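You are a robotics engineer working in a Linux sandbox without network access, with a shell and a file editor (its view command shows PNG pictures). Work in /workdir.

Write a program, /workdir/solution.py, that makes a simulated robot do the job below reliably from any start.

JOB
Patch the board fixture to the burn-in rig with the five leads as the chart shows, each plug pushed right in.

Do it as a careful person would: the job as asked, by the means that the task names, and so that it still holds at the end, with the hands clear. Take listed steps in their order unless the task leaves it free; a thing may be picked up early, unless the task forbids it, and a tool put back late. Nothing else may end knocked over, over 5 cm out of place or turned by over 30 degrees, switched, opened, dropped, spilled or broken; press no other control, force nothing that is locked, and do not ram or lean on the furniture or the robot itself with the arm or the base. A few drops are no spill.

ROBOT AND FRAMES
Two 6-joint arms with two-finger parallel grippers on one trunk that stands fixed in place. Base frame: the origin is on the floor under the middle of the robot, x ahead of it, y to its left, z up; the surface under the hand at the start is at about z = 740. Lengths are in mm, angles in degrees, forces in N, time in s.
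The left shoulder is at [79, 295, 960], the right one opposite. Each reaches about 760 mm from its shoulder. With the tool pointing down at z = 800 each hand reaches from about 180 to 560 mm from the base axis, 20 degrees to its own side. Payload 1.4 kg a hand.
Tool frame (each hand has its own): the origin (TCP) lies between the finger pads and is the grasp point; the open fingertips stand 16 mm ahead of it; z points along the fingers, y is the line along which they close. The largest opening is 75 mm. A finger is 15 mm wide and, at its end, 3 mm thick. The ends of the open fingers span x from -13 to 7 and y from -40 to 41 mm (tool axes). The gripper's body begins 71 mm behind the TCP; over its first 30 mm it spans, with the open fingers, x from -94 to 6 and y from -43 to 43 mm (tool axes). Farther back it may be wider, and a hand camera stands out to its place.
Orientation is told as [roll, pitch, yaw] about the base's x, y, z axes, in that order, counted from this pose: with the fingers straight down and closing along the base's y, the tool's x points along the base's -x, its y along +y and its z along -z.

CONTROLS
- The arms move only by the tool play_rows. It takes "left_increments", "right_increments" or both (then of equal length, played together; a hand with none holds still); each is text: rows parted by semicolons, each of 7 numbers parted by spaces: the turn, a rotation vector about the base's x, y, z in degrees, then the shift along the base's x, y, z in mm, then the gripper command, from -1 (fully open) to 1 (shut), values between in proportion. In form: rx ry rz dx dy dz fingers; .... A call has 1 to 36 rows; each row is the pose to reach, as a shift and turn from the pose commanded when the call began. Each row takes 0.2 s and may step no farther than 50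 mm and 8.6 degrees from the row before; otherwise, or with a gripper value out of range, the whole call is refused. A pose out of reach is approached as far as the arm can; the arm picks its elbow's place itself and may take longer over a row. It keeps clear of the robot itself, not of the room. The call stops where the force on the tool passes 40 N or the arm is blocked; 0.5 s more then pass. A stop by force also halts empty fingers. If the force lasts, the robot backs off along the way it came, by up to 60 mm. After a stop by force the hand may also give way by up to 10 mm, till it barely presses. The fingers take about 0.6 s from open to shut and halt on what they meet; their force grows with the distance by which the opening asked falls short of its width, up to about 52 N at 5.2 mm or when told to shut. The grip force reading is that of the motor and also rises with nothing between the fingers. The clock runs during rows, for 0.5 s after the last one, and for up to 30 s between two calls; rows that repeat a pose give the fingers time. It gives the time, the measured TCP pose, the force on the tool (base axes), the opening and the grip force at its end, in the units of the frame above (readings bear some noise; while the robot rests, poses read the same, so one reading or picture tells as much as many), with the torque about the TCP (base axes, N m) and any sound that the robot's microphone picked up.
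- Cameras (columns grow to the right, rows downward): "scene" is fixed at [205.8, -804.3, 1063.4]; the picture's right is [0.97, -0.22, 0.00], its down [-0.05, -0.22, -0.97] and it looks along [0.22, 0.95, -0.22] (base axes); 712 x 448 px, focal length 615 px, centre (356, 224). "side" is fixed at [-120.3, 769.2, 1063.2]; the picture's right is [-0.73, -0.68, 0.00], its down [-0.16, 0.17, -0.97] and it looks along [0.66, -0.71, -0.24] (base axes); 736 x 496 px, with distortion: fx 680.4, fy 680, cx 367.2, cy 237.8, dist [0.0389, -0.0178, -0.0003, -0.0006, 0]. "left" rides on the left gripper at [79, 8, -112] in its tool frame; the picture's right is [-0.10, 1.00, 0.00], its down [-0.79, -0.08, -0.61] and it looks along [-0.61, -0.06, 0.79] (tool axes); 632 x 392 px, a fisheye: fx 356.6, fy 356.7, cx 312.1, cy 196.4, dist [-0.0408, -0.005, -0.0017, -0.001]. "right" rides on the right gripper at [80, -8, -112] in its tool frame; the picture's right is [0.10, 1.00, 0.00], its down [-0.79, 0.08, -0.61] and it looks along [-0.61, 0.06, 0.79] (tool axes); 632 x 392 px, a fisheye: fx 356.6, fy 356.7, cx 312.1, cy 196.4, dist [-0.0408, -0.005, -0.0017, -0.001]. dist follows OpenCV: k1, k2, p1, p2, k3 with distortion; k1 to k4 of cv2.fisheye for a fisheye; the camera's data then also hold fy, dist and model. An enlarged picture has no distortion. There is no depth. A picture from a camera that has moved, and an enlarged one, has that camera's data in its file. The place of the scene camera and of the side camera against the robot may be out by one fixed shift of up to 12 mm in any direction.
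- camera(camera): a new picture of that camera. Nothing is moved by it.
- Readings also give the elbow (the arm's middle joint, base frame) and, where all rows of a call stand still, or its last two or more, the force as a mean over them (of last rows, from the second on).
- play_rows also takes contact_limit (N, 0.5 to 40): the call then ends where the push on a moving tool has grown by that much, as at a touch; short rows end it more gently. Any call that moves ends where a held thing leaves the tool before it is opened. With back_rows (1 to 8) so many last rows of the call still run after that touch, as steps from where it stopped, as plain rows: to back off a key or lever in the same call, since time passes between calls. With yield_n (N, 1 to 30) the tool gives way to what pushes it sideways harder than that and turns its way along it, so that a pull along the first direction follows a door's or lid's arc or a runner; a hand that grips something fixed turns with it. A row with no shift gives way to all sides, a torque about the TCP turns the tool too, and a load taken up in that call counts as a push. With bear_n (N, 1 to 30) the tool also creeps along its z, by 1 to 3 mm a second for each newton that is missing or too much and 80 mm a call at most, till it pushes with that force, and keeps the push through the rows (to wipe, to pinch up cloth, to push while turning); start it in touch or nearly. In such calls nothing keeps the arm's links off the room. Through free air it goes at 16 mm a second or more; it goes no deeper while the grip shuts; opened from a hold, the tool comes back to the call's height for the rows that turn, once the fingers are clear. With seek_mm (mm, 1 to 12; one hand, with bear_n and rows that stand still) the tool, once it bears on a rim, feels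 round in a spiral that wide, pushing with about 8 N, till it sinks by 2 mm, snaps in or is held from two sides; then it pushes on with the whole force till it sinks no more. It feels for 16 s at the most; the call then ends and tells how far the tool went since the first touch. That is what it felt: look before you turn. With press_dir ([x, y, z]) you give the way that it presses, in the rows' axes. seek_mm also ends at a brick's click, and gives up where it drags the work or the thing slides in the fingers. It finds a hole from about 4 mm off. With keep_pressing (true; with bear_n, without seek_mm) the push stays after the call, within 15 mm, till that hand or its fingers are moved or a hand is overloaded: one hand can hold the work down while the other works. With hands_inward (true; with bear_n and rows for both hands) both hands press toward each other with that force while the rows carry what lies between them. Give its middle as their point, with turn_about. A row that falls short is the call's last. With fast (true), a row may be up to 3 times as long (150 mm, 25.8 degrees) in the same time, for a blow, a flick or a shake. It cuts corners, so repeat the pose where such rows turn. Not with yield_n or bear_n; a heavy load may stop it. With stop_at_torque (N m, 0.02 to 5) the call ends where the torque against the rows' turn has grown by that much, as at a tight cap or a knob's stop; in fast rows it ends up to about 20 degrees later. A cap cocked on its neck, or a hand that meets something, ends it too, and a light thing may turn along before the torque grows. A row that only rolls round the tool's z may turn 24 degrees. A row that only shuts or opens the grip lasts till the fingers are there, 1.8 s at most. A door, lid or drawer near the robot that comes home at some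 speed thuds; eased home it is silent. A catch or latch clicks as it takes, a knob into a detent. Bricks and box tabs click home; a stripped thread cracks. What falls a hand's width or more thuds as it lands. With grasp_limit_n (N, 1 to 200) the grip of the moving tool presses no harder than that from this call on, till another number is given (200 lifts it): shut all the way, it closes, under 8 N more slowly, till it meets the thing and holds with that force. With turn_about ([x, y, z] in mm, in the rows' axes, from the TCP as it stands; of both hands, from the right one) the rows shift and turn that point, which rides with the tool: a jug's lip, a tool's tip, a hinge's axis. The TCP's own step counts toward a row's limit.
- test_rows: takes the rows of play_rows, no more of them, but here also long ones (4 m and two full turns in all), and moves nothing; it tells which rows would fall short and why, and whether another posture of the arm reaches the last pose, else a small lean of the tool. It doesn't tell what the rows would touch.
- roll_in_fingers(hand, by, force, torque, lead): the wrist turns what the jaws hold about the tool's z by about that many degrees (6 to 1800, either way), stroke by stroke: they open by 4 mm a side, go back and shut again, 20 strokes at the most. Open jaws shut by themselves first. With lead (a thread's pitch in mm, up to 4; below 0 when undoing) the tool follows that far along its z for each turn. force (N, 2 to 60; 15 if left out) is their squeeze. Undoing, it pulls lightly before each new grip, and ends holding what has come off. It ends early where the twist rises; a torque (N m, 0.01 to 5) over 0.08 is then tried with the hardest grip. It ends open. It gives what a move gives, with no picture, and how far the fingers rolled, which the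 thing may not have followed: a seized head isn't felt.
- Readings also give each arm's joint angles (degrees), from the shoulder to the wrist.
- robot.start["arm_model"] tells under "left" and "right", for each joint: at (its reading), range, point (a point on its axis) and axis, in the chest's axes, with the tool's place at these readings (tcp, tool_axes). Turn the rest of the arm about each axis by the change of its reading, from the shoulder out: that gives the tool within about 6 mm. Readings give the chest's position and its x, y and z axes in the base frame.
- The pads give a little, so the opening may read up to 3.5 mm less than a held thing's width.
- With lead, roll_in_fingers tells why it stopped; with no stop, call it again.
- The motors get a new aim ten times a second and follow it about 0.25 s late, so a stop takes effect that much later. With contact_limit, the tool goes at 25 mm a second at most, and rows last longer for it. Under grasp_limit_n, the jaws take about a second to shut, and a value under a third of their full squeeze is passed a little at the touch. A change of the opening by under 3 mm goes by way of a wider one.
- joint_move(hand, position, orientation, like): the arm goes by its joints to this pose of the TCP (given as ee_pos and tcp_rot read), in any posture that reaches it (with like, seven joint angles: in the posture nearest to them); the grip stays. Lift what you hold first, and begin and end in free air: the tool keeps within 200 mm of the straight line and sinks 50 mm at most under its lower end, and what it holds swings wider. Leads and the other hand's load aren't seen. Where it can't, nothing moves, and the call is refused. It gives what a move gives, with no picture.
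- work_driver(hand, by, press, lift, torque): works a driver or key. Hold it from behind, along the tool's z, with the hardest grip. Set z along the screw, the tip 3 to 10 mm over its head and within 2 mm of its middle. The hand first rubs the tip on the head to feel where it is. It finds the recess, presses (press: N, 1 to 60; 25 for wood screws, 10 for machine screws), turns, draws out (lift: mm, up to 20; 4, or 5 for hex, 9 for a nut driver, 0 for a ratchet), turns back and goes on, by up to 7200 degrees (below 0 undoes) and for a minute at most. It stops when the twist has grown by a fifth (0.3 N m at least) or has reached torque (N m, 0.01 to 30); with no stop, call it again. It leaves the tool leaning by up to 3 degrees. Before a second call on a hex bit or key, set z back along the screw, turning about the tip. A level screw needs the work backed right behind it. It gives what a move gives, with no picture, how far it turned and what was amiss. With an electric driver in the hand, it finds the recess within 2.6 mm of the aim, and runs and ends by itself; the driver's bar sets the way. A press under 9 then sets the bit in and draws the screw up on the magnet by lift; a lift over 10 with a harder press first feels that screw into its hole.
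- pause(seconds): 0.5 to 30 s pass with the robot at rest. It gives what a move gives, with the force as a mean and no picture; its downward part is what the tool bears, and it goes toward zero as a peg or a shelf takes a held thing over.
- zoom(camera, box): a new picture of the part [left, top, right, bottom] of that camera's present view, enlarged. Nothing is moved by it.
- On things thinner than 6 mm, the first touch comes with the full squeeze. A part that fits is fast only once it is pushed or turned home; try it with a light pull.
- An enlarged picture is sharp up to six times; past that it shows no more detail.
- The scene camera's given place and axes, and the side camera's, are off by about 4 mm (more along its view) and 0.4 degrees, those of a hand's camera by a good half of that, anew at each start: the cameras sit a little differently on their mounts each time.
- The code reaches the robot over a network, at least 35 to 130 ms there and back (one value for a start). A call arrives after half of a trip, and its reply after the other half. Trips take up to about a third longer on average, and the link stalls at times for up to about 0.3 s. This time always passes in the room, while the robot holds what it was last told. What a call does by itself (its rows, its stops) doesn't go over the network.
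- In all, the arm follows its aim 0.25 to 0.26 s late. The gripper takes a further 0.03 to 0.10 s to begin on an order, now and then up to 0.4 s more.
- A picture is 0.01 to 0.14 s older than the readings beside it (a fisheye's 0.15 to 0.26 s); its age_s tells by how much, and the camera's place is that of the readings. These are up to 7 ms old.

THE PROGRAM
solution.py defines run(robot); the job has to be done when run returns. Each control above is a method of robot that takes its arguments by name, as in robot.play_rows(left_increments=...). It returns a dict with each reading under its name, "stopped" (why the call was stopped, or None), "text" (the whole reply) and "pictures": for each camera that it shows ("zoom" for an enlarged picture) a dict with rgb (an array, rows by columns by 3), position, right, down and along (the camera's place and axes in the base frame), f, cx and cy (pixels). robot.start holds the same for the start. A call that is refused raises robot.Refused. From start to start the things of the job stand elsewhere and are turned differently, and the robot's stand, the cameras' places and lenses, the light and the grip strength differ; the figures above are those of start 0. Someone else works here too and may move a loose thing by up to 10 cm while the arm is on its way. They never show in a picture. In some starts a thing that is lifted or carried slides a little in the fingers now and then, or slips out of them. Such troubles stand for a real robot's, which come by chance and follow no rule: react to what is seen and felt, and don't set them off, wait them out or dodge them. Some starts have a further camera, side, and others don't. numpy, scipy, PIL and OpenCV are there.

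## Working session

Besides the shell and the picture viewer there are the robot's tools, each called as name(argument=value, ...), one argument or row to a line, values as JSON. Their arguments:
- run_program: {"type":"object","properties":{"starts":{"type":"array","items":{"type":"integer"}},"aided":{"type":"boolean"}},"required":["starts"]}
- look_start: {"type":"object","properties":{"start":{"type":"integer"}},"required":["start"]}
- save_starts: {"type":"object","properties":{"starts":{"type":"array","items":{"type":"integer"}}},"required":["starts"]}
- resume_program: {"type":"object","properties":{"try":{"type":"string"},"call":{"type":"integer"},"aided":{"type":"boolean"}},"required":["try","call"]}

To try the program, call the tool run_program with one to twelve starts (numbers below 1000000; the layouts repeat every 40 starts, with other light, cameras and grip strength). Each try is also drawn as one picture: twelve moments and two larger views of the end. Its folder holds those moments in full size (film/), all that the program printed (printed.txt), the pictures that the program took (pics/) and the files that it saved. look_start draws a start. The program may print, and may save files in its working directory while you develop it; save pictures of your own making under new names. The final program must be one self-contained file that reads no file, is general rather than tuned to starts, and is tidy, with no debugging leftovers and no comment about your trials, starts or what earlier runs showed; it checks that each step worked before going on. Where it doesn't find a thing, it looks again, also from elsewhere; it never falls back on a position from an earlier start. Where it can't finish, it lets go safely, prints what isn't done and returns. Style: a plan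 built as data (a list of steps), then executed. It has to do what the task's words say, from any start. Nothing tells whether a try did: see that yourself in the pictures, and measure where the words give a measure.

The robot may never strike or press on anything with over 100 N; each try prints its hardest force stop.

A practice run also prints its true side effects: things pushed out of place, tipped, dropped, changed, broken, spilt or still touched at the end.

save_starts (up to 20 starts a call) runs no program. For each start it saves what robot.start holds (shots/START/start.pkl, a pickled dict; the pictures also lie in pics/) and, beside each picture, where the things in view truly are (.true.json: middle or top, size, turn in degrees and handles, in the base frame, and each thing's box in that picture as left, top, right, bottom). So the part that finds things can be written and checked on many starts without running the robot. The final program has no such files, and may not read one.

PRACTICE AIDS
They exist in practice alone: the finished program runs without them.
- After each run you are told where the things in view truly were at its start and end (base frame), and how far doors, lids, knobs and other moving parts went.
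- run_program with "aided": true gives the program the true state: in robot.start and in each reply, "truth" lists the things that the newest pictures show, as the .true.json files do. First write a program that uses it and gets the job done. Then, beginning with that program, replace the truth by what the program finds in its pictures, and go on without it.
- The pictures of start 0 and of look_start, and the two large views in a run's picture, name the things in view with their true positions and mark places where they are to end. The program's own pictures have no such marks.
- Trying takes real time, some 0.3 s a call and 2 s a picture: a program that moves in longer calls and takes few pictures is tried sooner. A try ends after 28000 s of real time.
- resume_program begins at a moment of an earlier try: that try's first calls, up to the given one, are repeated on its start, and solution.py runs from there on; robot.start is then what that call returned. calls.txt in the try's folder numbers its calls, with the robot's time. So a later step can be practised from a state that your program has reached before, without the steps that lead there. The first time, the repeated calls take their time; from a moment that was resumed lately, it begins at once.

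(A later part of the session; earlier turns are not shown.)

```bash
cd /workdir; cat src/f_chart.py src/g_search.py src/h_insert.py src/j_run.py dev/dbg.py; cat dev/res.sh dev/ed.py dev/ld.py dev/v2.py
```

```text
# ---------------------------------------------------------------- the chart

HUES = {"red": 0.0, "yellow": 50.0, "blue": 218.0}


def colour_name(rgb, ground):
    """The colour of a lead or of its picture, beside a ground of this brightness."""
    hue, saturation, value = cv2.cvtColor(np.float32([[rgb]]), cv2.COLOR_RGB2HSV)[0, 0]
    if saturation > 0.4 and value > 0.45 * ground:
        return min(HUES, key=lambda name: abs(wrap(hue - HUES[name])))
    return "white" if value > 0.8 * ground else "black"


def chart_map(view, fixture):
    """The leaning chart seen from in front, a pixel to a millimetre; the map's points and the chart's axes."""
    maps = []
    for yaw in range(-21, 22, 3):
        foot = fixture @ Pose([CHART_FOOT, 0, TABLE - FIXTURE_TOP], rot([0, 0, yaw]))
        board = foot @ Pose(R=rot([0, CHART_LEAN - 90, 0]) @ rot([0, 0, 180]))
        image, visible, points = view.flattened(board, np.arange(-300, 40), np.arange(-380, 380))
        image[~visible] = np.median(image[visible], axis=0) if visible.any() else 0
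        grey = cv2.GaussianBlur(np.log(image.mean(-1) + 20), (0, 0), 1.5)
        edges = np.diff(grey, axis=0) * ndimage.minimum_filter(visible, 9)[1:]
        maps.append(((ndimage.uniform_filter1d(edges, 200, axis=1) ** 4).sum(), image, points, foot))
    return max(maps, key=lambda entry: entry[0])[1:]


def word_scores(grey, word):
    """How well a word matches with its middle at each pixel, and its width there."""
    best, widths = np.zeros(grey.shape, np.float32), np.zeros(grey.shape)
    for width, stretch in itertools.product(np.geomspace(60, 120, 18), (0.88, 1.0, 1.14)):
        size = int(width), int(width * stretch * word.shape[0] / word.shape[1])
        score = cv2.matchTemplate(grey, cv2.resize(word, size, interpolation=cv2.INTER_AREA), cv2.TM_CCOEFF_NORMED)
        place = np.s_[size[1] // 2:size[1] // 2 + score.shape[0], size[0] // 2:size[0] // 2 + score.shape[1]]
        widths[place] = np.where(score > best[place], width, widths[place])
        best[place] = np.maximum(score, best[place])
    return best, widths


def read_chart(view, fixture, rig):
    """The chart's lines as (colour, rig socket, fixture socket), and the middle of its foot.

    The words are found by the pictures of the sockets' labels. Gives None if the reading is unsure.
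    """
    image, points, foot = chart_map(view, fixture.pose)
    grey = cv2.GaussianBlur(image.mean(-1), (0, 0), 0.8)
    rig_scores, rig_widths = (np.array(part) for part in zip(*(word_scores(grey, word) for word in rig.words)))
    lines, middles, sureness = [], [], []
    for socket, word in enumerate(fixture.words):
        scores, widths = word_scores(grey, word)
        row, column = np.unravel_index(scores.argmax(), scores.shape)
        top, left = max(row - 16, 0), max(column - 380, 0)
        band = rig_scores[:, top:row + 17, left:max(column - 200, left + 1)]
        partner, there, start = np.unravel_index(band.argmax(), band.shape) + np.array([0, top, left])
        ends = np.array([[start + rig_widths[partner, there, start] / 2, there], [column - widths[row, column] / 2, row]])
        between = ends[0] + np.linspace(0.2, 0.8, 30)[:, None] * (ends[1] - ends[0])
        strip = np.median(sample(image, between + np.arange(-4, 16)[:, None, None] * [0, 1]), axis=1)
        ground = np.median(strip.max(1)[[0, 1, -2, -1]])
        lines.append((colour_name(strip[strip.min(1).argmin()], ground), int(partner), socket))
        middles.append(points[row, int(ends[:, 0].mean())])
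        sureness += [scores.max(), band.max()]
    apart = np.diff(np.sort(np.array(middles)[:, 2])).min() > 20
    if apart and min(sureness) > 0.72 and all(len(set(part)) == len(lines) for part in zip(*lines)):
        return lines, foot @ Pose([0, foot.into(middles)[:, 1].mean(), 0])
    return None


# ---------------------------------------------------------------- finding plugs that lie about

# How each colour stands out, as weights of the logarithms of red, green and blue.
TINTS = {"red": (1, -1, 0), "yellow": (0.5, 0.3, -0.8), "blue": (-0.3, -0.9, 1.2),
         "white": (0.5, 0.2, 0.3), "black": (-0.2, -0.5, -0.3)}


def lying(point, yaw):
    return Pose(point, plug_axes(level(yaw), UP))


def plug_colour(view, pose):
    """The colour of a lying plug at this pose in the camera."""
    image, ring = view.smooth(0.6), circle(24)[:, [0, 2, 1]] * [22, 0, 36]
    body, ground = (sample(image, view.pixels(pose.out(p))) for p in (np.outer(np.linspace(-12, 8, 9), UP), ring))
    return colour_name(np.median(body, axis=0), np.median(ground.max(1)))


def plug_blobs(view, colour, bench, near, count=12):
    """Spots of a plug's size and colour as (pixel, yaw)."""
    step = 2.0
    image, visible, points = view.flattened(Pose((TABLE + 10) * UP), np.arange(150, 820, step),
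                                            np.arange(-540, 540, step))
    centre, radius = (view.pose.p, 620) if near is None else (near, 150)
    visible &= np.linalg.norm(points - centre, axis=-1) < radius
    for share in (0, 0.15, 0.3):
        visible &= ~bench.in_chart(points + share * (view.pose.p - points))
    tint, scores = np.log(image + 15) @ np.float32(TINTS[colour]), []
    grid = np.stack(np.mgrid[-14:15, -14:15], -1) * step
    for yaw in range(0, 180, 15):
        along, across = grid @ level(yaw)[:2], grid @ level(yaw + 90)[:2]

        def mean(u, v, length, width):
            patch = np.float32((np.abs(along - u) < length / 2) & (np.abs(across - v) < width / 2))
            return cv2.filter2D(tint, -1, patch / patch.sum())

        body = np.min([mean(u, v, 12, 5) for u in (-6, 6) for v in (-2.5, 2.5)], axis=0)
        flanks = [mean(0, v, 26, 4) for v in (-11, 11)] + [mean(u, 0, 6, 16) for u in (-22, 22)]
        scores.append(body - np.sort(flanks, axis=0)[2:].mean(0))
    score = np.max(scores, axis=0) * ndimage.minimum_filter(visible, 7)
    peaks = np.argwhere((score == ndimage.maximum_filter(score, 11)) & (score > 0.05))
    peaks = sorted(map(tuple, peaks), key=lambda peak: -score[peak])[:count]
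    return [(view.project(points[peak]), 15 * np.argmax([s[peak] for s in scores])) for peak in peaks]


def plug_guesses(view, colour, bench, near=None):
    """Likely poses of lying plugs of a colour, the likeliest first."""
    guesses = []
    for pixel, yaw in plug_blobs(view, colour, bench, near):
        point = view.on_height(pixel, bench.height(view.on_height(pixel, FIXTURE_TOP + Plug.HALF)) + Plug.HALF)
        poses = [view.pose.inverse() @ lying(point, yaw + end + turn) for end in (0, 180) for turn in (-10, -5, 0, 5, 10)]
        score, pose = match_plug(view, poses, 6)[0]
        if score > 0.36 and plug_colour(view, pose) == colour:
            guesses.append((score, view.pose @ pose))
    return [pose for _, pose in sorted(guesses, key=lambda guess: -guess[0])]


# ---------------------------------------------------------------- holding and plugging in

SLANT = 55.0    # between the fingers and a plug that is held for plugging in


def held_pose(angle):
    """The place in the tool for a plug whose pin makes this angle with the fingers."""
    return Pose([-0.5, 0, 10 + 0.13 * abs(90 - abs(angle))], rot([0, angle, 0]))


def held_angle(arm):
    return float(np.degrees(np.arctan2(arm.plug.R[0, 2], arm.plug.R[2, 2])))


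def holds_well(arm):
    """Whether the hand holds a plug so that it can push it right in."""
    if not arm.plug or arm.misses > 1:
        return False
    corner = arm.plug.into([6, 0, 16])
    return -15 < held_angle(arm) - SLANT < 9 and -6 < corner[2] < Plug.FRONT - 1 and abs(corner[0]) < 14


def grasp(plug, across, angle=SLANT):
    """The tool's pose for taking a plug with the fingers closing along across."""
    return Pose(plug.p, plug_axes(plug.R[:, 2], across)) @ held_pose(angle).inverse()


def upright(plug, tip, yaw):
    """The tool's pose at which a plug held thus points straight down with its tip here."""
    axes = slanted(yaw, SLANT)
    axes = rot(np.degrees(np.cross(axes @ plug.R[:, 2], -UP))) @ axes
    return Pose(tip - axes @ plug.out(Plug.TIP * UP), axes)


def find_in_hand(arm, view, guess, reach, turns=(0,)):
    """The pose in the tool of the plug between the fingers, and the share of it that was found."""
    middle, pin = guess.p * [1, 0, 1], guess.R[:, 2] * [1, 0, 1]
    twist = max(0.0, np.degrees(np.arcsin(min(1, (arm.width + 1.05) / 16.97))) - 45)
    eye, axes = unit(middle - arm.mount.p), plug_axes(pin, np.array([0, 1.0, 0]))
    poses = [arm.mount.inverse() @ Pose(middle + depth * eye, rot([0, turn, 0]) @ axes @ rot([0, 0, roll]))
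             for depth in (-4, 0, 4) for turn in turns for roll in (twist, -twist)]
    pose, share, _ = best_fit(view, poses, reach, (3, 3, 3, 2, 0.7, 2), Plug.ENDS)
    return arm.mount @ pose, share


class Insertion:
    """Guides a held plug into a socket by the hand's camera.

    The camera tells the tip's distance only roughly, so the tip is set down short of the hole
    and drawn lightly along the line of sight till it drops in.
    """

    STEPS, IN_HOLE, NEARLY_HOME = 17, -2.1, -12.3
    # Where each sweep ends, ahead of the socket and beside it, and the force on the tip.
    SWEEPS = ((8, 0, 1), (-5, 0, 1.3), (10, 0.9, 1), (-7, -0.9, 1.3), (12, 0, 1.6), (-9, 1.7, 1.3),
              (12, -1.7, 1.3), (-11, 0, 1.6), (14, 0, 2))

    def __init__(self, body, arm, panel, index, yaw):
        self.body, self.arm, self.panel, self.socket = body, arm, panel, panel.socket(index)
        self.axes, self.slack = rot([0, 0, yaw]), None
        self.goal = upright(arm.plug, self.socket, yaw)

    def follow_plug(self, view, parts):
        """Keeps up with the plug's place in the fingers."""
        arm = self.arm
        pose, share = fit_plug(view, arm.mount.inverse() @ arm.plug, (1, 1, 1, 1, 0.3, 2), parts)
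        arm.plug = arm.mount @ pose
        if share < 0.6 and parts == Plug.ENDS:
            other, better = find_in_hand(arm, view, arm.plug, 12, SLANT - held_angle(arm) + np.arange(-12, 7, 6))
            if better > max(share + 0.15, 0.55):
                arm.plug = other
                if not holds_well(arm):
                    raise Trouble("the plug has slid in the fingers")

    def measure(self, parts=Plug.ENDS):
        """Where the tip is from the socket's mouth: ahead, beside and above. Renews the goal."""
        arm, beside = self.arm, 45 * self.axes[:, 1]
        view = self.body.look(arm, [(arm.pose @ arm.plug).out(-36 * UP), self.socket - 8 * UP,
                                    self.socket + beside, self.socket - beside])
        told = view.pose
        for reach in (3, 10):
            view.pose = told @ (self.slack or Pose())
            if track(view, [self.panel], reach, (4, 4, 4, 0.5, 0.5, 0.5))[0] > 0.5:
                self.slack = told.inverse() @ view.pose
                break
        if not self.slack:
            raise Trouble("the socket is not in sight")
        self.follow_plug(view, parts)
        plug = told @ self.slack @ arm.mount.inverse() @ arm.plug
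        miss = plug.out(Plug.TIP * UP) - self.socket
        self.goal = swung(arm.pose, np.r_[-miss, np.degrees(np.cross(plug.R[:, 2], -UP))],
                          (arm.pose @ arm.plug).out(Plug.TIP * UP))
        return miss @ self.axes

    def stroke(self, start, end, forces):
        """Takes the tip from one place to another while it presses down with these forces."""
        arm, path = self.arm, []
        for place, force in zip(np.linspace(start, end, len(forces)), forces):
            joints = arm.reach(self.goal.moved(self.axes @ place), arm.aim)
            path.append(arm.pushing(joints, arm.plug.out(Plug.TIP * UP), -force * UP))
        self.body.play({arm: self.body.shaken(path, 0.9) + path[-1:] * 2}, pressing=True)

    def push_home(self, tip):
        """Pushes ever harder till the plug snaps in; false if the pin proves not to be in the hole."""
        self.body.heard = ""
        for force in (6, 8, 10, 12, 15, 18):
            self.stroke(tip, [*tip[:2], -16], [force] * 10)
            if "snap" in self.body.heard:
                self.stroke([*tip[:2], -16], [*tip[:2], -16], [max(force, 10)] * 3)
                return True
            tip = self.measure(["relief", "front", "rear", "end"])
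            if tip[2] > 2 * self.IN_HOLE:
                return False
        return tip[2] < self.NEARLY_HOME

    def run(self):
        self.body.move(self.arm, self.goal.moved(45 * UP), self.goal.moved(16 * UP), settle=True)
        self.measure()
        place = np.array([-1.0, 0, -2])
        self.stroke(place + 13 * UP, place, np.clip(np.linspace(-2, 1, self.STEPS), 0, 1))
        tip = self.measure()
        for ahead, beside, force in self.SWEEPS:
            if tip[2] < self.IN_HOLE:
                if self.push_home(tip):
                    return
                break
            start, place = place, np.array([ahead, np.clip(place[1] + 0.7 * (beside - tip[1]), -5, 5), -2])
            self.stroke(start, place, [force + (tip[2] > 1)] * self.STEPS)
            tip = self.measure()
        self.stroke(tip * [1, 1, 0], tip * [1, 1, 0] + 16 * UP, [0] * 8)
        self.arm.misses += 1
        raise Trouble("the plug did not go in")


# ---------------------------------------------------------------- the plan

def execute(job, plan):
    """Runs a plan: a list of (steps, their arguments, attempts). After a trouble the steps begin again."""
    for steps, arguments, attempts in plan:
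        for _ in range(attempts):
            try:
                for step in steps:
                    step(*arguments)
                break
            except Trouble as trouble:
                print(step.__doc__.format(*(lead.colour for lead in arguments)) + ":", trouble)
                with contextlib.suppress(Trouble):
                    job.recover()


def run(robot):
    job = Job(robot)
    execute(job, [((job.survey, job.read), (), 3)])
    patch = (job.fetch, job.share, job.connect_rig, job.connect_fixture)
    plan = [stage for lead in job.leads for stage in ((patch, (lead,), 7), ((job.put_down,), (lead,), 2))]
    execute(job, plan)
    missing = [f"the {lead.colour} lead's plug at the {end}" for lead in job.leads for end in lead.open_ends()]
    if missing or not job.leads:
        print("Not done:", ", ".join(missing) or "no lead is patched")
    else:
        print("All leads are patched as the chart shows.")
import pickle,functools,traceback
np.set_printoptions(precision=1,suppress=True,linewidth=200)
LOG=[]; DBG={'tag':None,'truth':None,'n':0}; TXT=[]
def note(*a): TXT.append('%4d '%DBG['n']+' '.join(str(x) for x in a))
_call,_pic=Body.call,Body.picture
def call(s,control,**kw):
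    r=_call(s,control,**kw); DBG['n']+=1
    LOG.append(('move',{a.name:a.aim.copy() for a in s.arms},{k:v for k,v in r.items() if k not in('pictures','text')}))
    odd=[(k,r[k]) for k in r if 'reach' in k or 'short' in k or 'heard' in k]
    if r['stopped'] or odd: note('  STOP',r['stopped'],odd)
    return r
def picture(s,name,box=None):
    r=s.robot.camera(camera=name) if box is None else s.robot.zoom(camera=name,box=box)
    DBG['truth']=r.get('truth'); DBG['n']+=1
    LOG.append(('pic',DBG['n'],name,DBG['tag'],{a.name:dict(q=a.joints.copy(),tool=(a.pose.p,a.pose.R),cam=((a.pose@a.mount).p,(a.pose@a.mount).R),mount=(a.mount.p,a.mount.R),width=a.width,aim=a.aim.copy(),errors=a.errors.copy(),plug=a.plug and (a.plug.p,a.plug.R)) for a in s.arms},r.get('truth')))
    return r['pictures'][name if box is None else 'zoom']
Body.call,Body.picture=call,picture
def desc(H): return H and '%s a%.0f s%.0f r%.0f'%(H.p,np.degrees(np.arctan2(H.R[0,2],H.R[2,2])),np.degrees(H.R[1,2]),(np.degrees(np.arctan2(H.R[1,0],H.R[1,1]))+45)%90-45)
def tnear(p):
    L=[t for t in DBG['truth'] or [] if 'plug' in t['name']]
    if not L: return ''
    t=min(L,key=lambda t:norm(t['centre']-p)); return 'T:%s %s t%s'%(t['name'][:3],np.array(t['centre'])-p,t['tilt'])
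def hook(owner,name,after=None,before=None,tag=None):
    f=getattr(owner,name) if owner else globals()[name]
    @functools.wraps(f)
    def g(*a,**k):
        old=DBG['tag']
        if tag: DBG['tag']=tag
        if before: before(*a,**k)
        try: r=f(*a,**k)
        finally: DBG['tag']=old
        if after: after(r,*a,**k)
        return r
    setattr(owner,name,g) if owner else globals().update({name:g})
hook(None,'best_fit',lambda r,*a,**k:DBG.update(fit='sh%.2f sc%.2f'%r[1:]))
hook(None,'fit_plug',lambda r,*a,**k:DBG.update(ps=r[1]))
hook(None,'track',lambda r,*a,**k:DBG.update(tr=r[0]))
hook(Job,'survey',lambda r,j:note('fix',j.bench.fixture.pose.p,'%.1f'%heading(j.bench.fixture.pose.R[:,0]),[j.bench.count(a) for a in j.arms]),tag='survey')
hook(Job,'read',lambda r,j:note('chart',[(l.colour,*l.sockets.values()) for l in j.leads],j.bench.chart.p,'%.0f'%heading(j.bench.chart.R[:,0])),tag='chart')
hook(Job,'plugs_in_sight',tag='search')
hook(Job,'sight_lying',lambda r,j,a,p,c,reach,*x:note(' lying',reach,r and r.p,r and round(heading(r.R[:,2])),DBG['fit'],tnear((r or p).p)),tag='lying')
hook(Job,'choose_grasp',lambda r,*a:r and note(' grasp',r[0].name,r[1].p,r[2]))
hook(Job,'sight_standing',lambda r,j,a,p,reach,*x:note(' standing',reach,r[0].p,r[0].p-p.p,'tilt',np.degrees(r[0].R[:2,2]),DBG['fit'],tnear(r[0].p)),tag='standing')
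hook(Job,'close_on',lambda r,j,a,p:note(' held',a.name,a.width,desc(a.plug),'from',desc(p),DBG['fit']),tag='held')
hook(Insertion,'measure',lambda r,s,*a:note('  tip',r,'tr%.2f ps%.2f'%(DBG['tr'],DBG['ps']),desc(s.arm.plug),'F',s.arm.force@s.axes,tnear(s.socket+12*UP)),tag='insert')
def ckpt(name):
    def before(j,*a):
        note(name.upper(),*[l.colour for l in a if hasattr(l,'colour')])
        rb,j.body.robot=j.body.robot,None; CK[DBG['n']]=pickle.dumps(j); j.body.robot=rb; DBG['job']=j
    return before
CK={}
import sys,types
_m=sys.modules['ckmod']=types.ModuleType('ckmod')
for _c in (Job,Lead,Body,Arm,Bench,Panel,Pose,View): _c.__module__='ckmod'; setattr(_m,_c.__name__,_c)
for n in ('survey','fetch','share','connect_rig','connect_fixture','recover','unplug'): hook(Job,n,before=ckpt(n))
_print=print
def print(*a): note('##',*a); _print('[%d]'%DBG['n'],' '.join(map(str,a))[:130])
_run=run
RESUME=None
def verdict(robot,j):
    T={}
    for c in ('scene','left','right'):
        for t in robot.camera(camera=c).get('truth') or []:
            if 'plug' in t['name']: T[t['name'],tuple(t['centre'])]=t
    if not T: return
    S=[(e,i,p.socket(i)) for e,p in j.panels.items() for i in range(p.count)]
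    C=np.array([k[1] for k in T]); near=lambda c:min(S,key=lambda s:norm((s[2]-c)[:2]))
    off=np.median([near(c)[2]-c for c in C],axis=0); out=[]
    want={'red':(6,4),'black':(4,2),'yellow':(2,3),'blue':(3,0),'white':(0,1)}
    for (n,c),t in sorted(T.items()):
        e,i,p=near(c+off); ok=want[n[:-5]][e=='fixture']==i and norm((p-c-off)[:2])<8 and c[2]<(809.5 if e=='rig' else 784.5) and c[2]>780 and t['tilt']<6
        if not ok: out.append('%s %s%d %s t%d'%(n[:3],e[0],i,np.array(c),t['tilt']))
    print('VERDICT',len(T),'seen;',out or 'OK')
def run(robot):
    global Job
    if RESUME:
        j=pickle.loads(RESUME[1]); j.body.robot=robot; DBG['n']=RESUME[0]; DBG['job']=j; J=Job; Job=lambda r:j
        for a in j.arms: a.read(robot.start)
    try: _run(robot); verdict(robot,DBG['job'])
    except Exception: note(traceback.format_exc()); _print(traceback.format_exc()[-600:])
    finally:
        j=DBG['job']; open('notes.txt','w').write('\n'.join(TXT)+'\n'); pickle.dump(CK,open('ck.pkl','wb'))
        pickle.dump(({**robot.start,'extra':[p.pose and (p.pose.p,p.pose.R) for p in j.bench.panels]},LOG),open('log.pkl','wb'))
#!/bin/bash
# res.sh RUN CALL [extra files]
cd /workdir; r=$1; n=$2; shift 2
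python -c "
import pickle;ck=pickle.load(open('runs/$r/ck.pkl','rb'));assert $n in ck,sorted(ck);print('RESUME=',($n,ck[$n]))" > dev/_res.py && dev/mk.sh dev/_res.py "$@"
def sub(f,a,b):
    import glob
    f,=glob.glob('/workdir/src/%s_*.py'%f) if len(f)==1 else ['/workdir/'+f]
    s=open(f).read(); assert s.count(a)==1,(f,s.count(a),a); open(f,'w').write(s.replace(a,b))
def between(f,a,b,new):
    import glob
    f,=glob.glob('/workdir/src/%s_*.py'%f) if len(f)==1 else ['/workdir/'+f]
    s=open(f).read(); assert s.count(a)==1,(f,s.count(a),a); i=s.index(a); j=s.index(b,i+1) if b else len(s); open(f,'w').write(s[:i]+new+s[j:])
import sys,glob,json,pickle,cv2,numpy as np
np.set_printoptions(precision=2,suppress=True,linewidth=200)
def src(*names):
    return ''.join(open(f).read() for n in names for f in glob.glob('/workdir/src/%s_*.py'%n))
def loadd(f):
    d=json.load(open(f.replace('.png','.json'))); d['rgb']=cv2.imread(f)[...,::-1].copy(); return d
def loadrun(run):
    d='/workdir/runs/%s/'%run; st,log=pickle.load(open(d+'log.pkl','rb'))
    fs=[f for f in sorted(glob.glob(d+'pics/*.png'),key=lambda f:int(f.split('/')[-1].split('_')[0])) if '/000_' not in f]
    pics=[e for e in log if e[0]=='pic']; fs=fs[:-3] if 'VERDICT' in open(d+'notes.txt').read() or any('scene' in f for f in fs[-3:]) else fs; fs=fs[len(fs)-len(pics):]
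    return st,log,[dict(file=f,cam=e[2],tag=e[3],arms=e[4],truth=e[5]) for f,e in zip(fs,pics)]
def draw(view,pix,ok=None,im=None):
    im=view.rgb[...,::-1].copy() if im is None else im
    for i,p in enumerate(pix):
        if np.abs(p).max()<5000: cv2.circle(im,tuple(int(v) for v in (p-.5)*16),12,(0,255,0) if ok is None or ok[i] else (0,0,255),-1,cv2.LINE_AA,4)
    return im
from mont import mont
def view_of(p,G):
    v=G['View'](loadd(p['file'])); A=p['arms'][p['cam']]; v.pose=G['Pose'](*A['cam']); m=G['Pose'](*A['mount'])
    class X: width=A['width']
    for part in G['Arm'].gripper(X): cv2.fillConvexPoly(v.clear,cv2.convexHull(v.pixels(m.into(part)).astype(np.int32)),0)
    return v
def panels_of(st,G):
    P=G['Panel'](5,40.),G['Panel'](7,36.)
    for p,e in zip(P,st['extra']): p.pose=G['Pose'](*e)
    return P
def loadjob(run,n,G):
    import types
    m=sys.modules['ckmod']=types.ModuleType('ckmod'); m.__dict__.update(G)
    ck=pickle.load(open('/workdir/runs/%s/ck.pkl'%run,'rb')); return pickle.loads(ck[max(k for k in ck if k<=n)])
def picn(log,pics,n):
    return pics[[e[1] for e in log if e[0]=='pic'].index(n)]
from ld import *
run=sys.argv[1]; ns=[int(x) for x in sys.argv[2].split(',')] if ',' in sys.argv[2] else range(*[int(x) for x in sys.argv[2].split(':')]); cols=int(sys.argv[3]) if len(sys.argv)>3 else 4; h=int(sys.argv[4]) if len(sys.argv)>4 else 300
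st,log,pics=loadrun(run); N=[e[1] for e in log if e[0]=='pic']
S=[(n,p) for n,p in zip(N,pics) if n in ns]; ims=[cv2.imread(p['file']) for n,p in S]
ims=[cv2.resize(i,None,fx=h/i.shape[0],fy=h/i.shape[0],interpolation=cv2.INTER_AREA) for i in ims]
rows=[]; row=[]
for (n,p),i in zip(S,ims):
    cv2.putText(i,'%d %s'%(n,p['tag']),(4,15),0,.5,(0,255,255),2)
    if sum(j.shape[1] for j in row)+i.shape[1]>cols*h: rows.append(np.hstack(row)); row=[]
    row.append(i)
rows.append(np.hstack(row)); w=max(r.shape[1] for r in rows)
cv2.imwrite('../pics/m.png',np.vstack([np.pad(r,((0,0),(0,w-r.shape[1]),(0,0))) for r in rows]))
```

View /workdir/runs/030_start1/film.png

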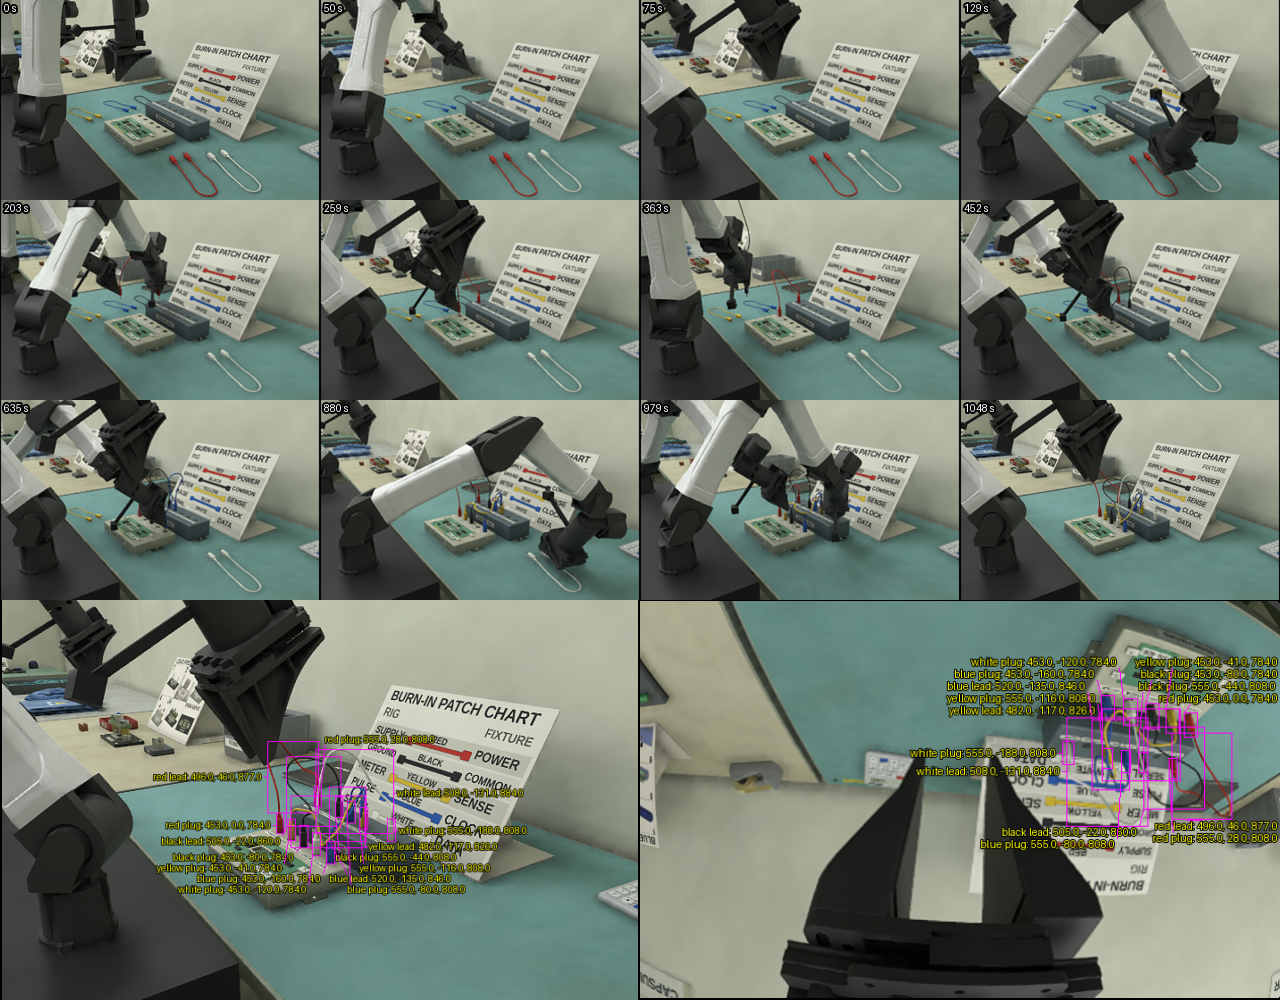

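```bash
cd /workdir; ls runs | tail -8; ls runs/030_start1 runs/030_start1/film; ls shots | tr '\n' ' '; cat runs/030_start1/notes.txt | head -90 | cut -c1-170
```

```text
029_start19
029_start3
030_start1
030_start10
030_start14
030_start26
030_start3
030_start6
runs/030_start1:
calls.txt
ck.pkl
film
film.png
log.pkl
notes.txt
pics
printed.txt
solution.py

runs/030_start1/film:
00_0s.png
01_50s.png
02_75s.png
03_129s.png
04_203s.png
05_259s.png
06_363s.png
07_452s.png
08_635s.png
09_880s.png
10_979s.png
11_1048s.png
0 1 10 11 12 13 14 15 16 17 18 19 2 20 21 22 23 24 25 26 27 28 29 3 4 5 6 7 8 9    0 SURVEY
  31 fix [467.3 -62.9 771.4] 1.5 [6, 7]
  34 chart [('red', 6, 4), ('black', 4, 2), ('blue', 3, 0), ('yellow', 2, 3), ('white', 0, 1)] [674.9 -72.9 740.4] -1
  34 FETCH red
  43  lying 14 [ 458.7 -270.5  739.1] 80 sh0.77 sc0.78 T:red [-19.7 -16.5   6.9] t90
  44  lying 14 [ 415.6 -262.7  734.4] 78 sh0.61 sc0.78 T:red [-19.6 -15.3  11.6] t90
  44  grasp right [ 458.7 -270.5  739.1] (55.0, 0)
  47  lying 14 [ 412.3 -263.3  741. ] 79 sh0.86 sc0.75 T:red [-16.3 -14.7   5. ] t90
  48  lying 14 [ 455.8 -271.   739.4] 79 sh0.81 sc0.77 T:red [-16.8 -16.    6.6] t90
  48  grasp right [ 455.8 -271.   739.4] (55.0, 0)
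  51  lying 16 [ 454.9 -270.2  740. ] 79 sh0.84 sc0.76 T:red [-15.9 -16.8   6. ] t90
  53  lying 7 [ 455.2 -270.1  742. ] 79 sh0.91 sc0.82 T:red [-16.2 -16.9   4. ] t90
  56  held right 10.8 [-1.7  0.5 17.5] a55 s0 r0 from [-1.8 -2.7 17.8] a55 s0 r0 sh0.67 sc0.76
  58 SHARE red
  63  standing 55 [367.8 -68.5 879.5] [ 13.2 -11.3  -3.8] tilt [ 2.3 -0.1] sh0.95 sc0.76 T:red [-12.8  -3.5   3.5] t3
  66  standing 28 [371.5 -61.2 884.4] [3.7 7.3 4.9] tilt [ 0.9 -1.3] sh0.86 sc0.67 T:red [-16.5 -10.8  -1.4] t3
  68  standing 16 [369.1 -58.8 884.6] [-2.3  2.4  0.2] tilt [ 2.  -2.9] sh0.95 sc0.85 T:red [-14.1 -13.2  -1.6] t3
  70  standing 6 [369.1 -57.7 884.3] [-0.   1.2 -0.3] tilt [ 2.  -2.9] sh0.94 sc0.76 T:red [-14.1 -14.3  -1.3] t3
  72  standing 4 [369.7 -57.5 884.5] [0.6 0.2 0.2] tilt [ 2.  -2.9] sh0.90 sc0.81 T:red [-14.7 -14.5  -1.5] t3
  74  held left 10.8 [-4.   0.4 17.8] a55 s0 r-0 from [-2.6 -0.8 15.6] a55 s-0 r21 sh0.75 sc0.70
  74 CONNECT_RIG red
  77   tip [ 0.1 -0.6 16.5] tr0.80 ps0.80 [-1.5  0.1 17.1] a55 s-0 r0 F [ 0.1  0.9 -0.6] T:red [-11.2 -20.8  30.5] t1
  79   tip [-3.4  0.  -0.4] tr0.77 ps0.78 [-1.5  0.2 17.2] a55 s0 r0 F [-0.2 -0.9  1.6] T:red [-14.2 -23.8  13.5] t2
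  81   tip [ 1.4  0.2 -3.7] tr0.67 ps0.75 [-1.4  0.2 17. ] a55 s0 r0 F [-3.8  0.5  1.2] T:red [-10.2 -19.8  10.5] t2
  83   tip [ 0.3  0.  -9.5] tr0.65 ps0.90 [-1.4  0.2 17.1] a55 s0 r1 F [-3.4 -0.2  8.4] T:red [-11.2 -19.8   3.5] t1
  84   STOP None [('heard', 'snap')]
  85   STOP stopped in row 8 (right hand): the arm was blocked; the commanded pose is now the measured one []
  90 CONNECT_FIXTURE red
  93   tip [ 2.5 -1.8 15.2] tr0.78 ps0.84 [-4.5  0.1 18.5] a55 s-0 r-0 F [-0.6 -0.1 -0.1] T:red [-10.2 -19.1  29.6] t1
  95   tip [-2.8  1.5 -0.4] tr0.77 ps0.78 [-4.3  0.2 18.3] a55 s0 r-0 F [-1.9 -0.1  2.2] T:red [-14.2 -15.1  14.6] t0
  97   tip [ 0.2 -0.1 -4.7] tr0.73 ps0.84 [-4.2  0.1 18.2] a55 s0 r0 F [-3.2  0.3  3.1] T:red [-12.2 -17.1   9.6] t1
  98   STOP None [('heard', 'snap')]
 104 FETCH black
 107  lying 14 [578.4 152.5 742.8] -95 sh0.75 sc0.75 T:bla [-10.4 -20.5   3.2] t90
 108  lying 14 [621.8 149.1 743.5] -97 sh0.66 sc0.78 T:bla [ -9.8 -22.1   2.5] t90
 108  grasp left [578.4 152.5 742.8] (55.0, 8)
 111  lying 14 [575.8 155.5 740.1] -95 sh0.77 sc0.73 T:bla [ -7.8 -23.5   5.9] t90
 112  lying 14 [622.1 150.2 734.2] -95 sh0.78 sc0.75 T:bla [-10.1 -23.2  11.8] t90
 112  grasp left [575.8 155.5 740.1] (55.0, 8)
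 115  lying 16 [575.2 153.7 736.3] -95 sh0.67 sc0.76 T:bla [ -7.2 -21.7   9.7] t90
 117  lying 7 [574.4 154.5 740.9] -95 sh0.75 sc0.78 T:bla [ -6.4 -22.5   5.1] t90
 120  held left 10.8 [-3.  -0.3 18. ] a54 s-1 r-0 from [-2.2  3.8 18.5] a55 s1 r-9 sh0.60 sc0.75
 122 SHARE black
 127  standing 55 [357.4  73.5 873.3] [ 0.2 14.8 -6. ] tilt [2.1 0.2] sh0.97 sc0.74 T:bla [ -8.4 -27.5   4.7] t3
 130  standing 28 [365.8  70.9 876.2] [ 8.4 -2.7  3. ] tilt [0.6 1.5] sh0.73 sc0.67 T:bla [-16.8 -24.9   1.8] t3
 132  standing 16 [359.9  63.  878.5] [-5.9 -7.8  2.2] tilt [1.7 3. ] sh0.77 sc0.72 T:bla [-10.9 -17.   -0.5] t3
 134  standing 6 [359.4  61.8 878.6] [-0.5 -1.2  0.1] tilt [1.8 3. ] sh0.96 sc0.81 T:bla [-10.4 -15.8  -0.6] t3
 136  standing 4 [357.4  62.4 878.4] [-2.   0.6 -0.2] tilt [1.8 3. ] sh0.91 sc0.79 T:bla [ -8.4 -16.4  -0.4] t3
 138  held right 10.8 [-4.8  0.1 15.8] a55 s0 r0 from [-3.6  2.1 14.8] a55 s0 r3 sh0.93 sc0.71
 138 CONNECT_RIG black
 141   tip [-1.  -0.3 13.5] tr0.78 ps0.84 [-4.6  0.2 15.5] a55 s0 r0 F [-0.1  0.5 -0.1] T:bla [-14.1 -21.8  27.5] t1
 143   tip [-3.2 -0.5 -0.5] tr0.71 ps0.95 [-4.2  0.2 15. ] a55 s-0 r0 F [-0.4  0.4  0.3] T:bla [-15.1 -23.8  13.5] t0
 145   tip [ 0.  -0.  -2.2] tr0.73 ps0.85 [-4.2  0.1 15. ] a55 s-0 r0 F [-3.5  0.5  1. ] T:bla [-13.1 -19.8  11.5] t1
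 147   tip [-0.  -0.2 -9.6] tr0.70 ps0.87 [-4.3  0.1 15. ] a55 s-0 r0 F [-2.7  1.3  8.8] T:bla [-13.1 -19.8   3.5] t1
 148   STOP None [('heard', 'snap')]
 154 CONNECT_FIXTURE black
 157   tip [-2.8  2.4  9.2] tr0.78 ps0.80 [-3.   0.1 17.9] a54 s-0 r-0 F [-1.8  1.6 -0.7] T:bla [-16.3 -14.1  23.6] t2
 159   tip [-1.4  2.9 -0.2] tr0.75 ps0.82 [-2.8  0.2 17.7] a54 s0 r-0 F [-0.7 -0.5  1.7] T:bla [-15.3 -14.1  14.6] t1
 161   tip [ 1.3 -0.2 -3.9] tr0.74 ps0.76 [-3.1  0.1 17.9] a54 s0 r-1 F [-3.   1.3  3. ] T:bla [-13.3 -18.1  10.6] t2
 163   tip [  0.5   0.  -10.1] tr0.74 ps0.90 [-2.9  0.2 17.6] a54 s0 r-1 F [-3.7  1.4  8.7] T:bla [-14.3 -17.1   4.6] t0
 164   STOP None [('heard', 'snap')]
 170 FETCH blue
 173  lying 14 [522.3 173.4 743.9] -72 sh0.81 sc0.80 T:blu [ -9.3 -18.4   2.1] t90
 174  lying 14 [481.2 162.4 739.7] -75 sh0.85 sc0.79 T:blu [-10.2 -18.4   6.3] t90
 174  grasp left [481.2 162.4 739.7] (55.0, 0)
 177  lying 14 [478.9 165.2 739.2] -75 sh0.73 sc0.78 T:blu [ -7.9 -21.2   6.8] t90
 178  lying 14 [521.6 177.2 739.5] -72 sh0.80 sc0.78 T:blu [ -8.6 -22.2   6.5] t90
 178  grasp left [478.9 165.2 739.2] (55.0, 0)
 181  lying 16 [477.7 164.4 741.3] -75 sh0.67 sc0.77 T:blu [ -6.7 -20.4   4.7] t90
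 183  lying 7 [477.4 164.4 743. ] -74 sh0.89 sc0.76 T:blu [ -6.4 -20.4   3. ] t90
 186  held left 10.8 [-1.8  0.  15.3] a54 s-0 r-0 from [-2.3  1.4 15.8] a55 s0 r-0 sh0.71 sc0.75
 188 SHARE blue
 193  standing 55 [351.8  57.1 886. ] [-1.8 -0.3  0.2] tilt [1.  0.1] sh0.92 sc0.73 T:blu [ -8.8 -21.1   3. ] t1
 196  standing 28 [355.7  54.3 889. ] [ 4.  -2.8  3. ] tilt [0.4 0.6] sh0.85 sc0.71 T:blu [-12.7 -18.3  -0. ] t1
 198  standing 16 [353.6  51.3 889.7] [-2.1 -3.   0.7] tilt [0.7 1.4] sh0.94 sc0.79 T:blu [-10.6 -15.3  -0.7] t1
 200  standing 6 [353.   51.7 889.6] [-0.6  0.4 -0.1] tilt [0.7 1.4] sh0.94 sc0.81 T:blu [-10.  -15.7  -0.6] t1
 202  standing 4 [352.9  51.5 889.6] [-0.  -0.2  0. ] tilt [0.7 1.4] sh0.95 sc0.85 T:blu [ -9.9 -15.5  -0.6] t1
 204  held right 10.8 [-1.4  0.1 13.9] a55 s-0 r-0 from [-1.3  0.7 13.8] a55 s0 r3 sh0.91 sc0.78
 204 CONNECT_RIG blue
 207   tip [ 1.  -0.9 14.6] tr0.76 ps0.91 [-1.4  0.2 14. ] a55 s0 r-0 F [ 0.1 -0.6 -0.3] T:bla [-14.   16.1  -0.5] t0
 209   tip [-1.3  0.7 -0.7] tr0.70 ps0.82 [-1.7  0.3 14.3] a55 s0 r-0 F [-1.2  1.   2.2] T:bla [-14.   16.1  -0.5] t0
 211   tip [ 2.1  0.3 -2.6] tr0.66 ps0.82 [-1.3  0.2 13.9] a55 s0 r-0 F [-1.4  1.6  0.6] T:bla [-14.   16.1  -0.5] t0
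 213   tip [ 2.1  0.2 -9.5] tr0.63 ps0.93 [-1.3  0.2 13.9] a55 s0 r-0 F [-1.8 -0.4  7.8] T:bla [-14.   16.1  -0.5] t0
 214   STOP None [('heard', 'snap')]
 220 CONNECT_FIXTURE blue
 223   tip [ 0.7  0.3 12.4] tr0.75 ps0.87 [-1.9  0.1 15.3] a54 s-0 r-0 F [ 1.8 -0.7  0.5] T:blu [-16.5 -17.2  27.6] t1
 225   tip [-2.3  0.8 -0.4] tr0.75 ps0.80 [-2.1  0.1 15.6] a54 s-0 r-0 F [-1.2  1.2  2.2] T:blu [-19.5 -15.2  14.6] t1
 227   tip [ 1.5 -0.2 -2.8] tr0.76 ps0.80 [-2.   0.1 15.4] a54 s-0 r-0 F [-2.2  1.4  1. ] T:blu [-16.5 -18.2  11.6] t1
 229   tip [ 0.7 -0.1 -9.3] tr0.76 ps0.90 [-1.7  0.2 15.1] a54 s-0 r0 F [-1.1  0.4  7.6] T:blu [-16.5 -17.2   5.6] t1
 230   STOP None [('heard', 'snap')]
```

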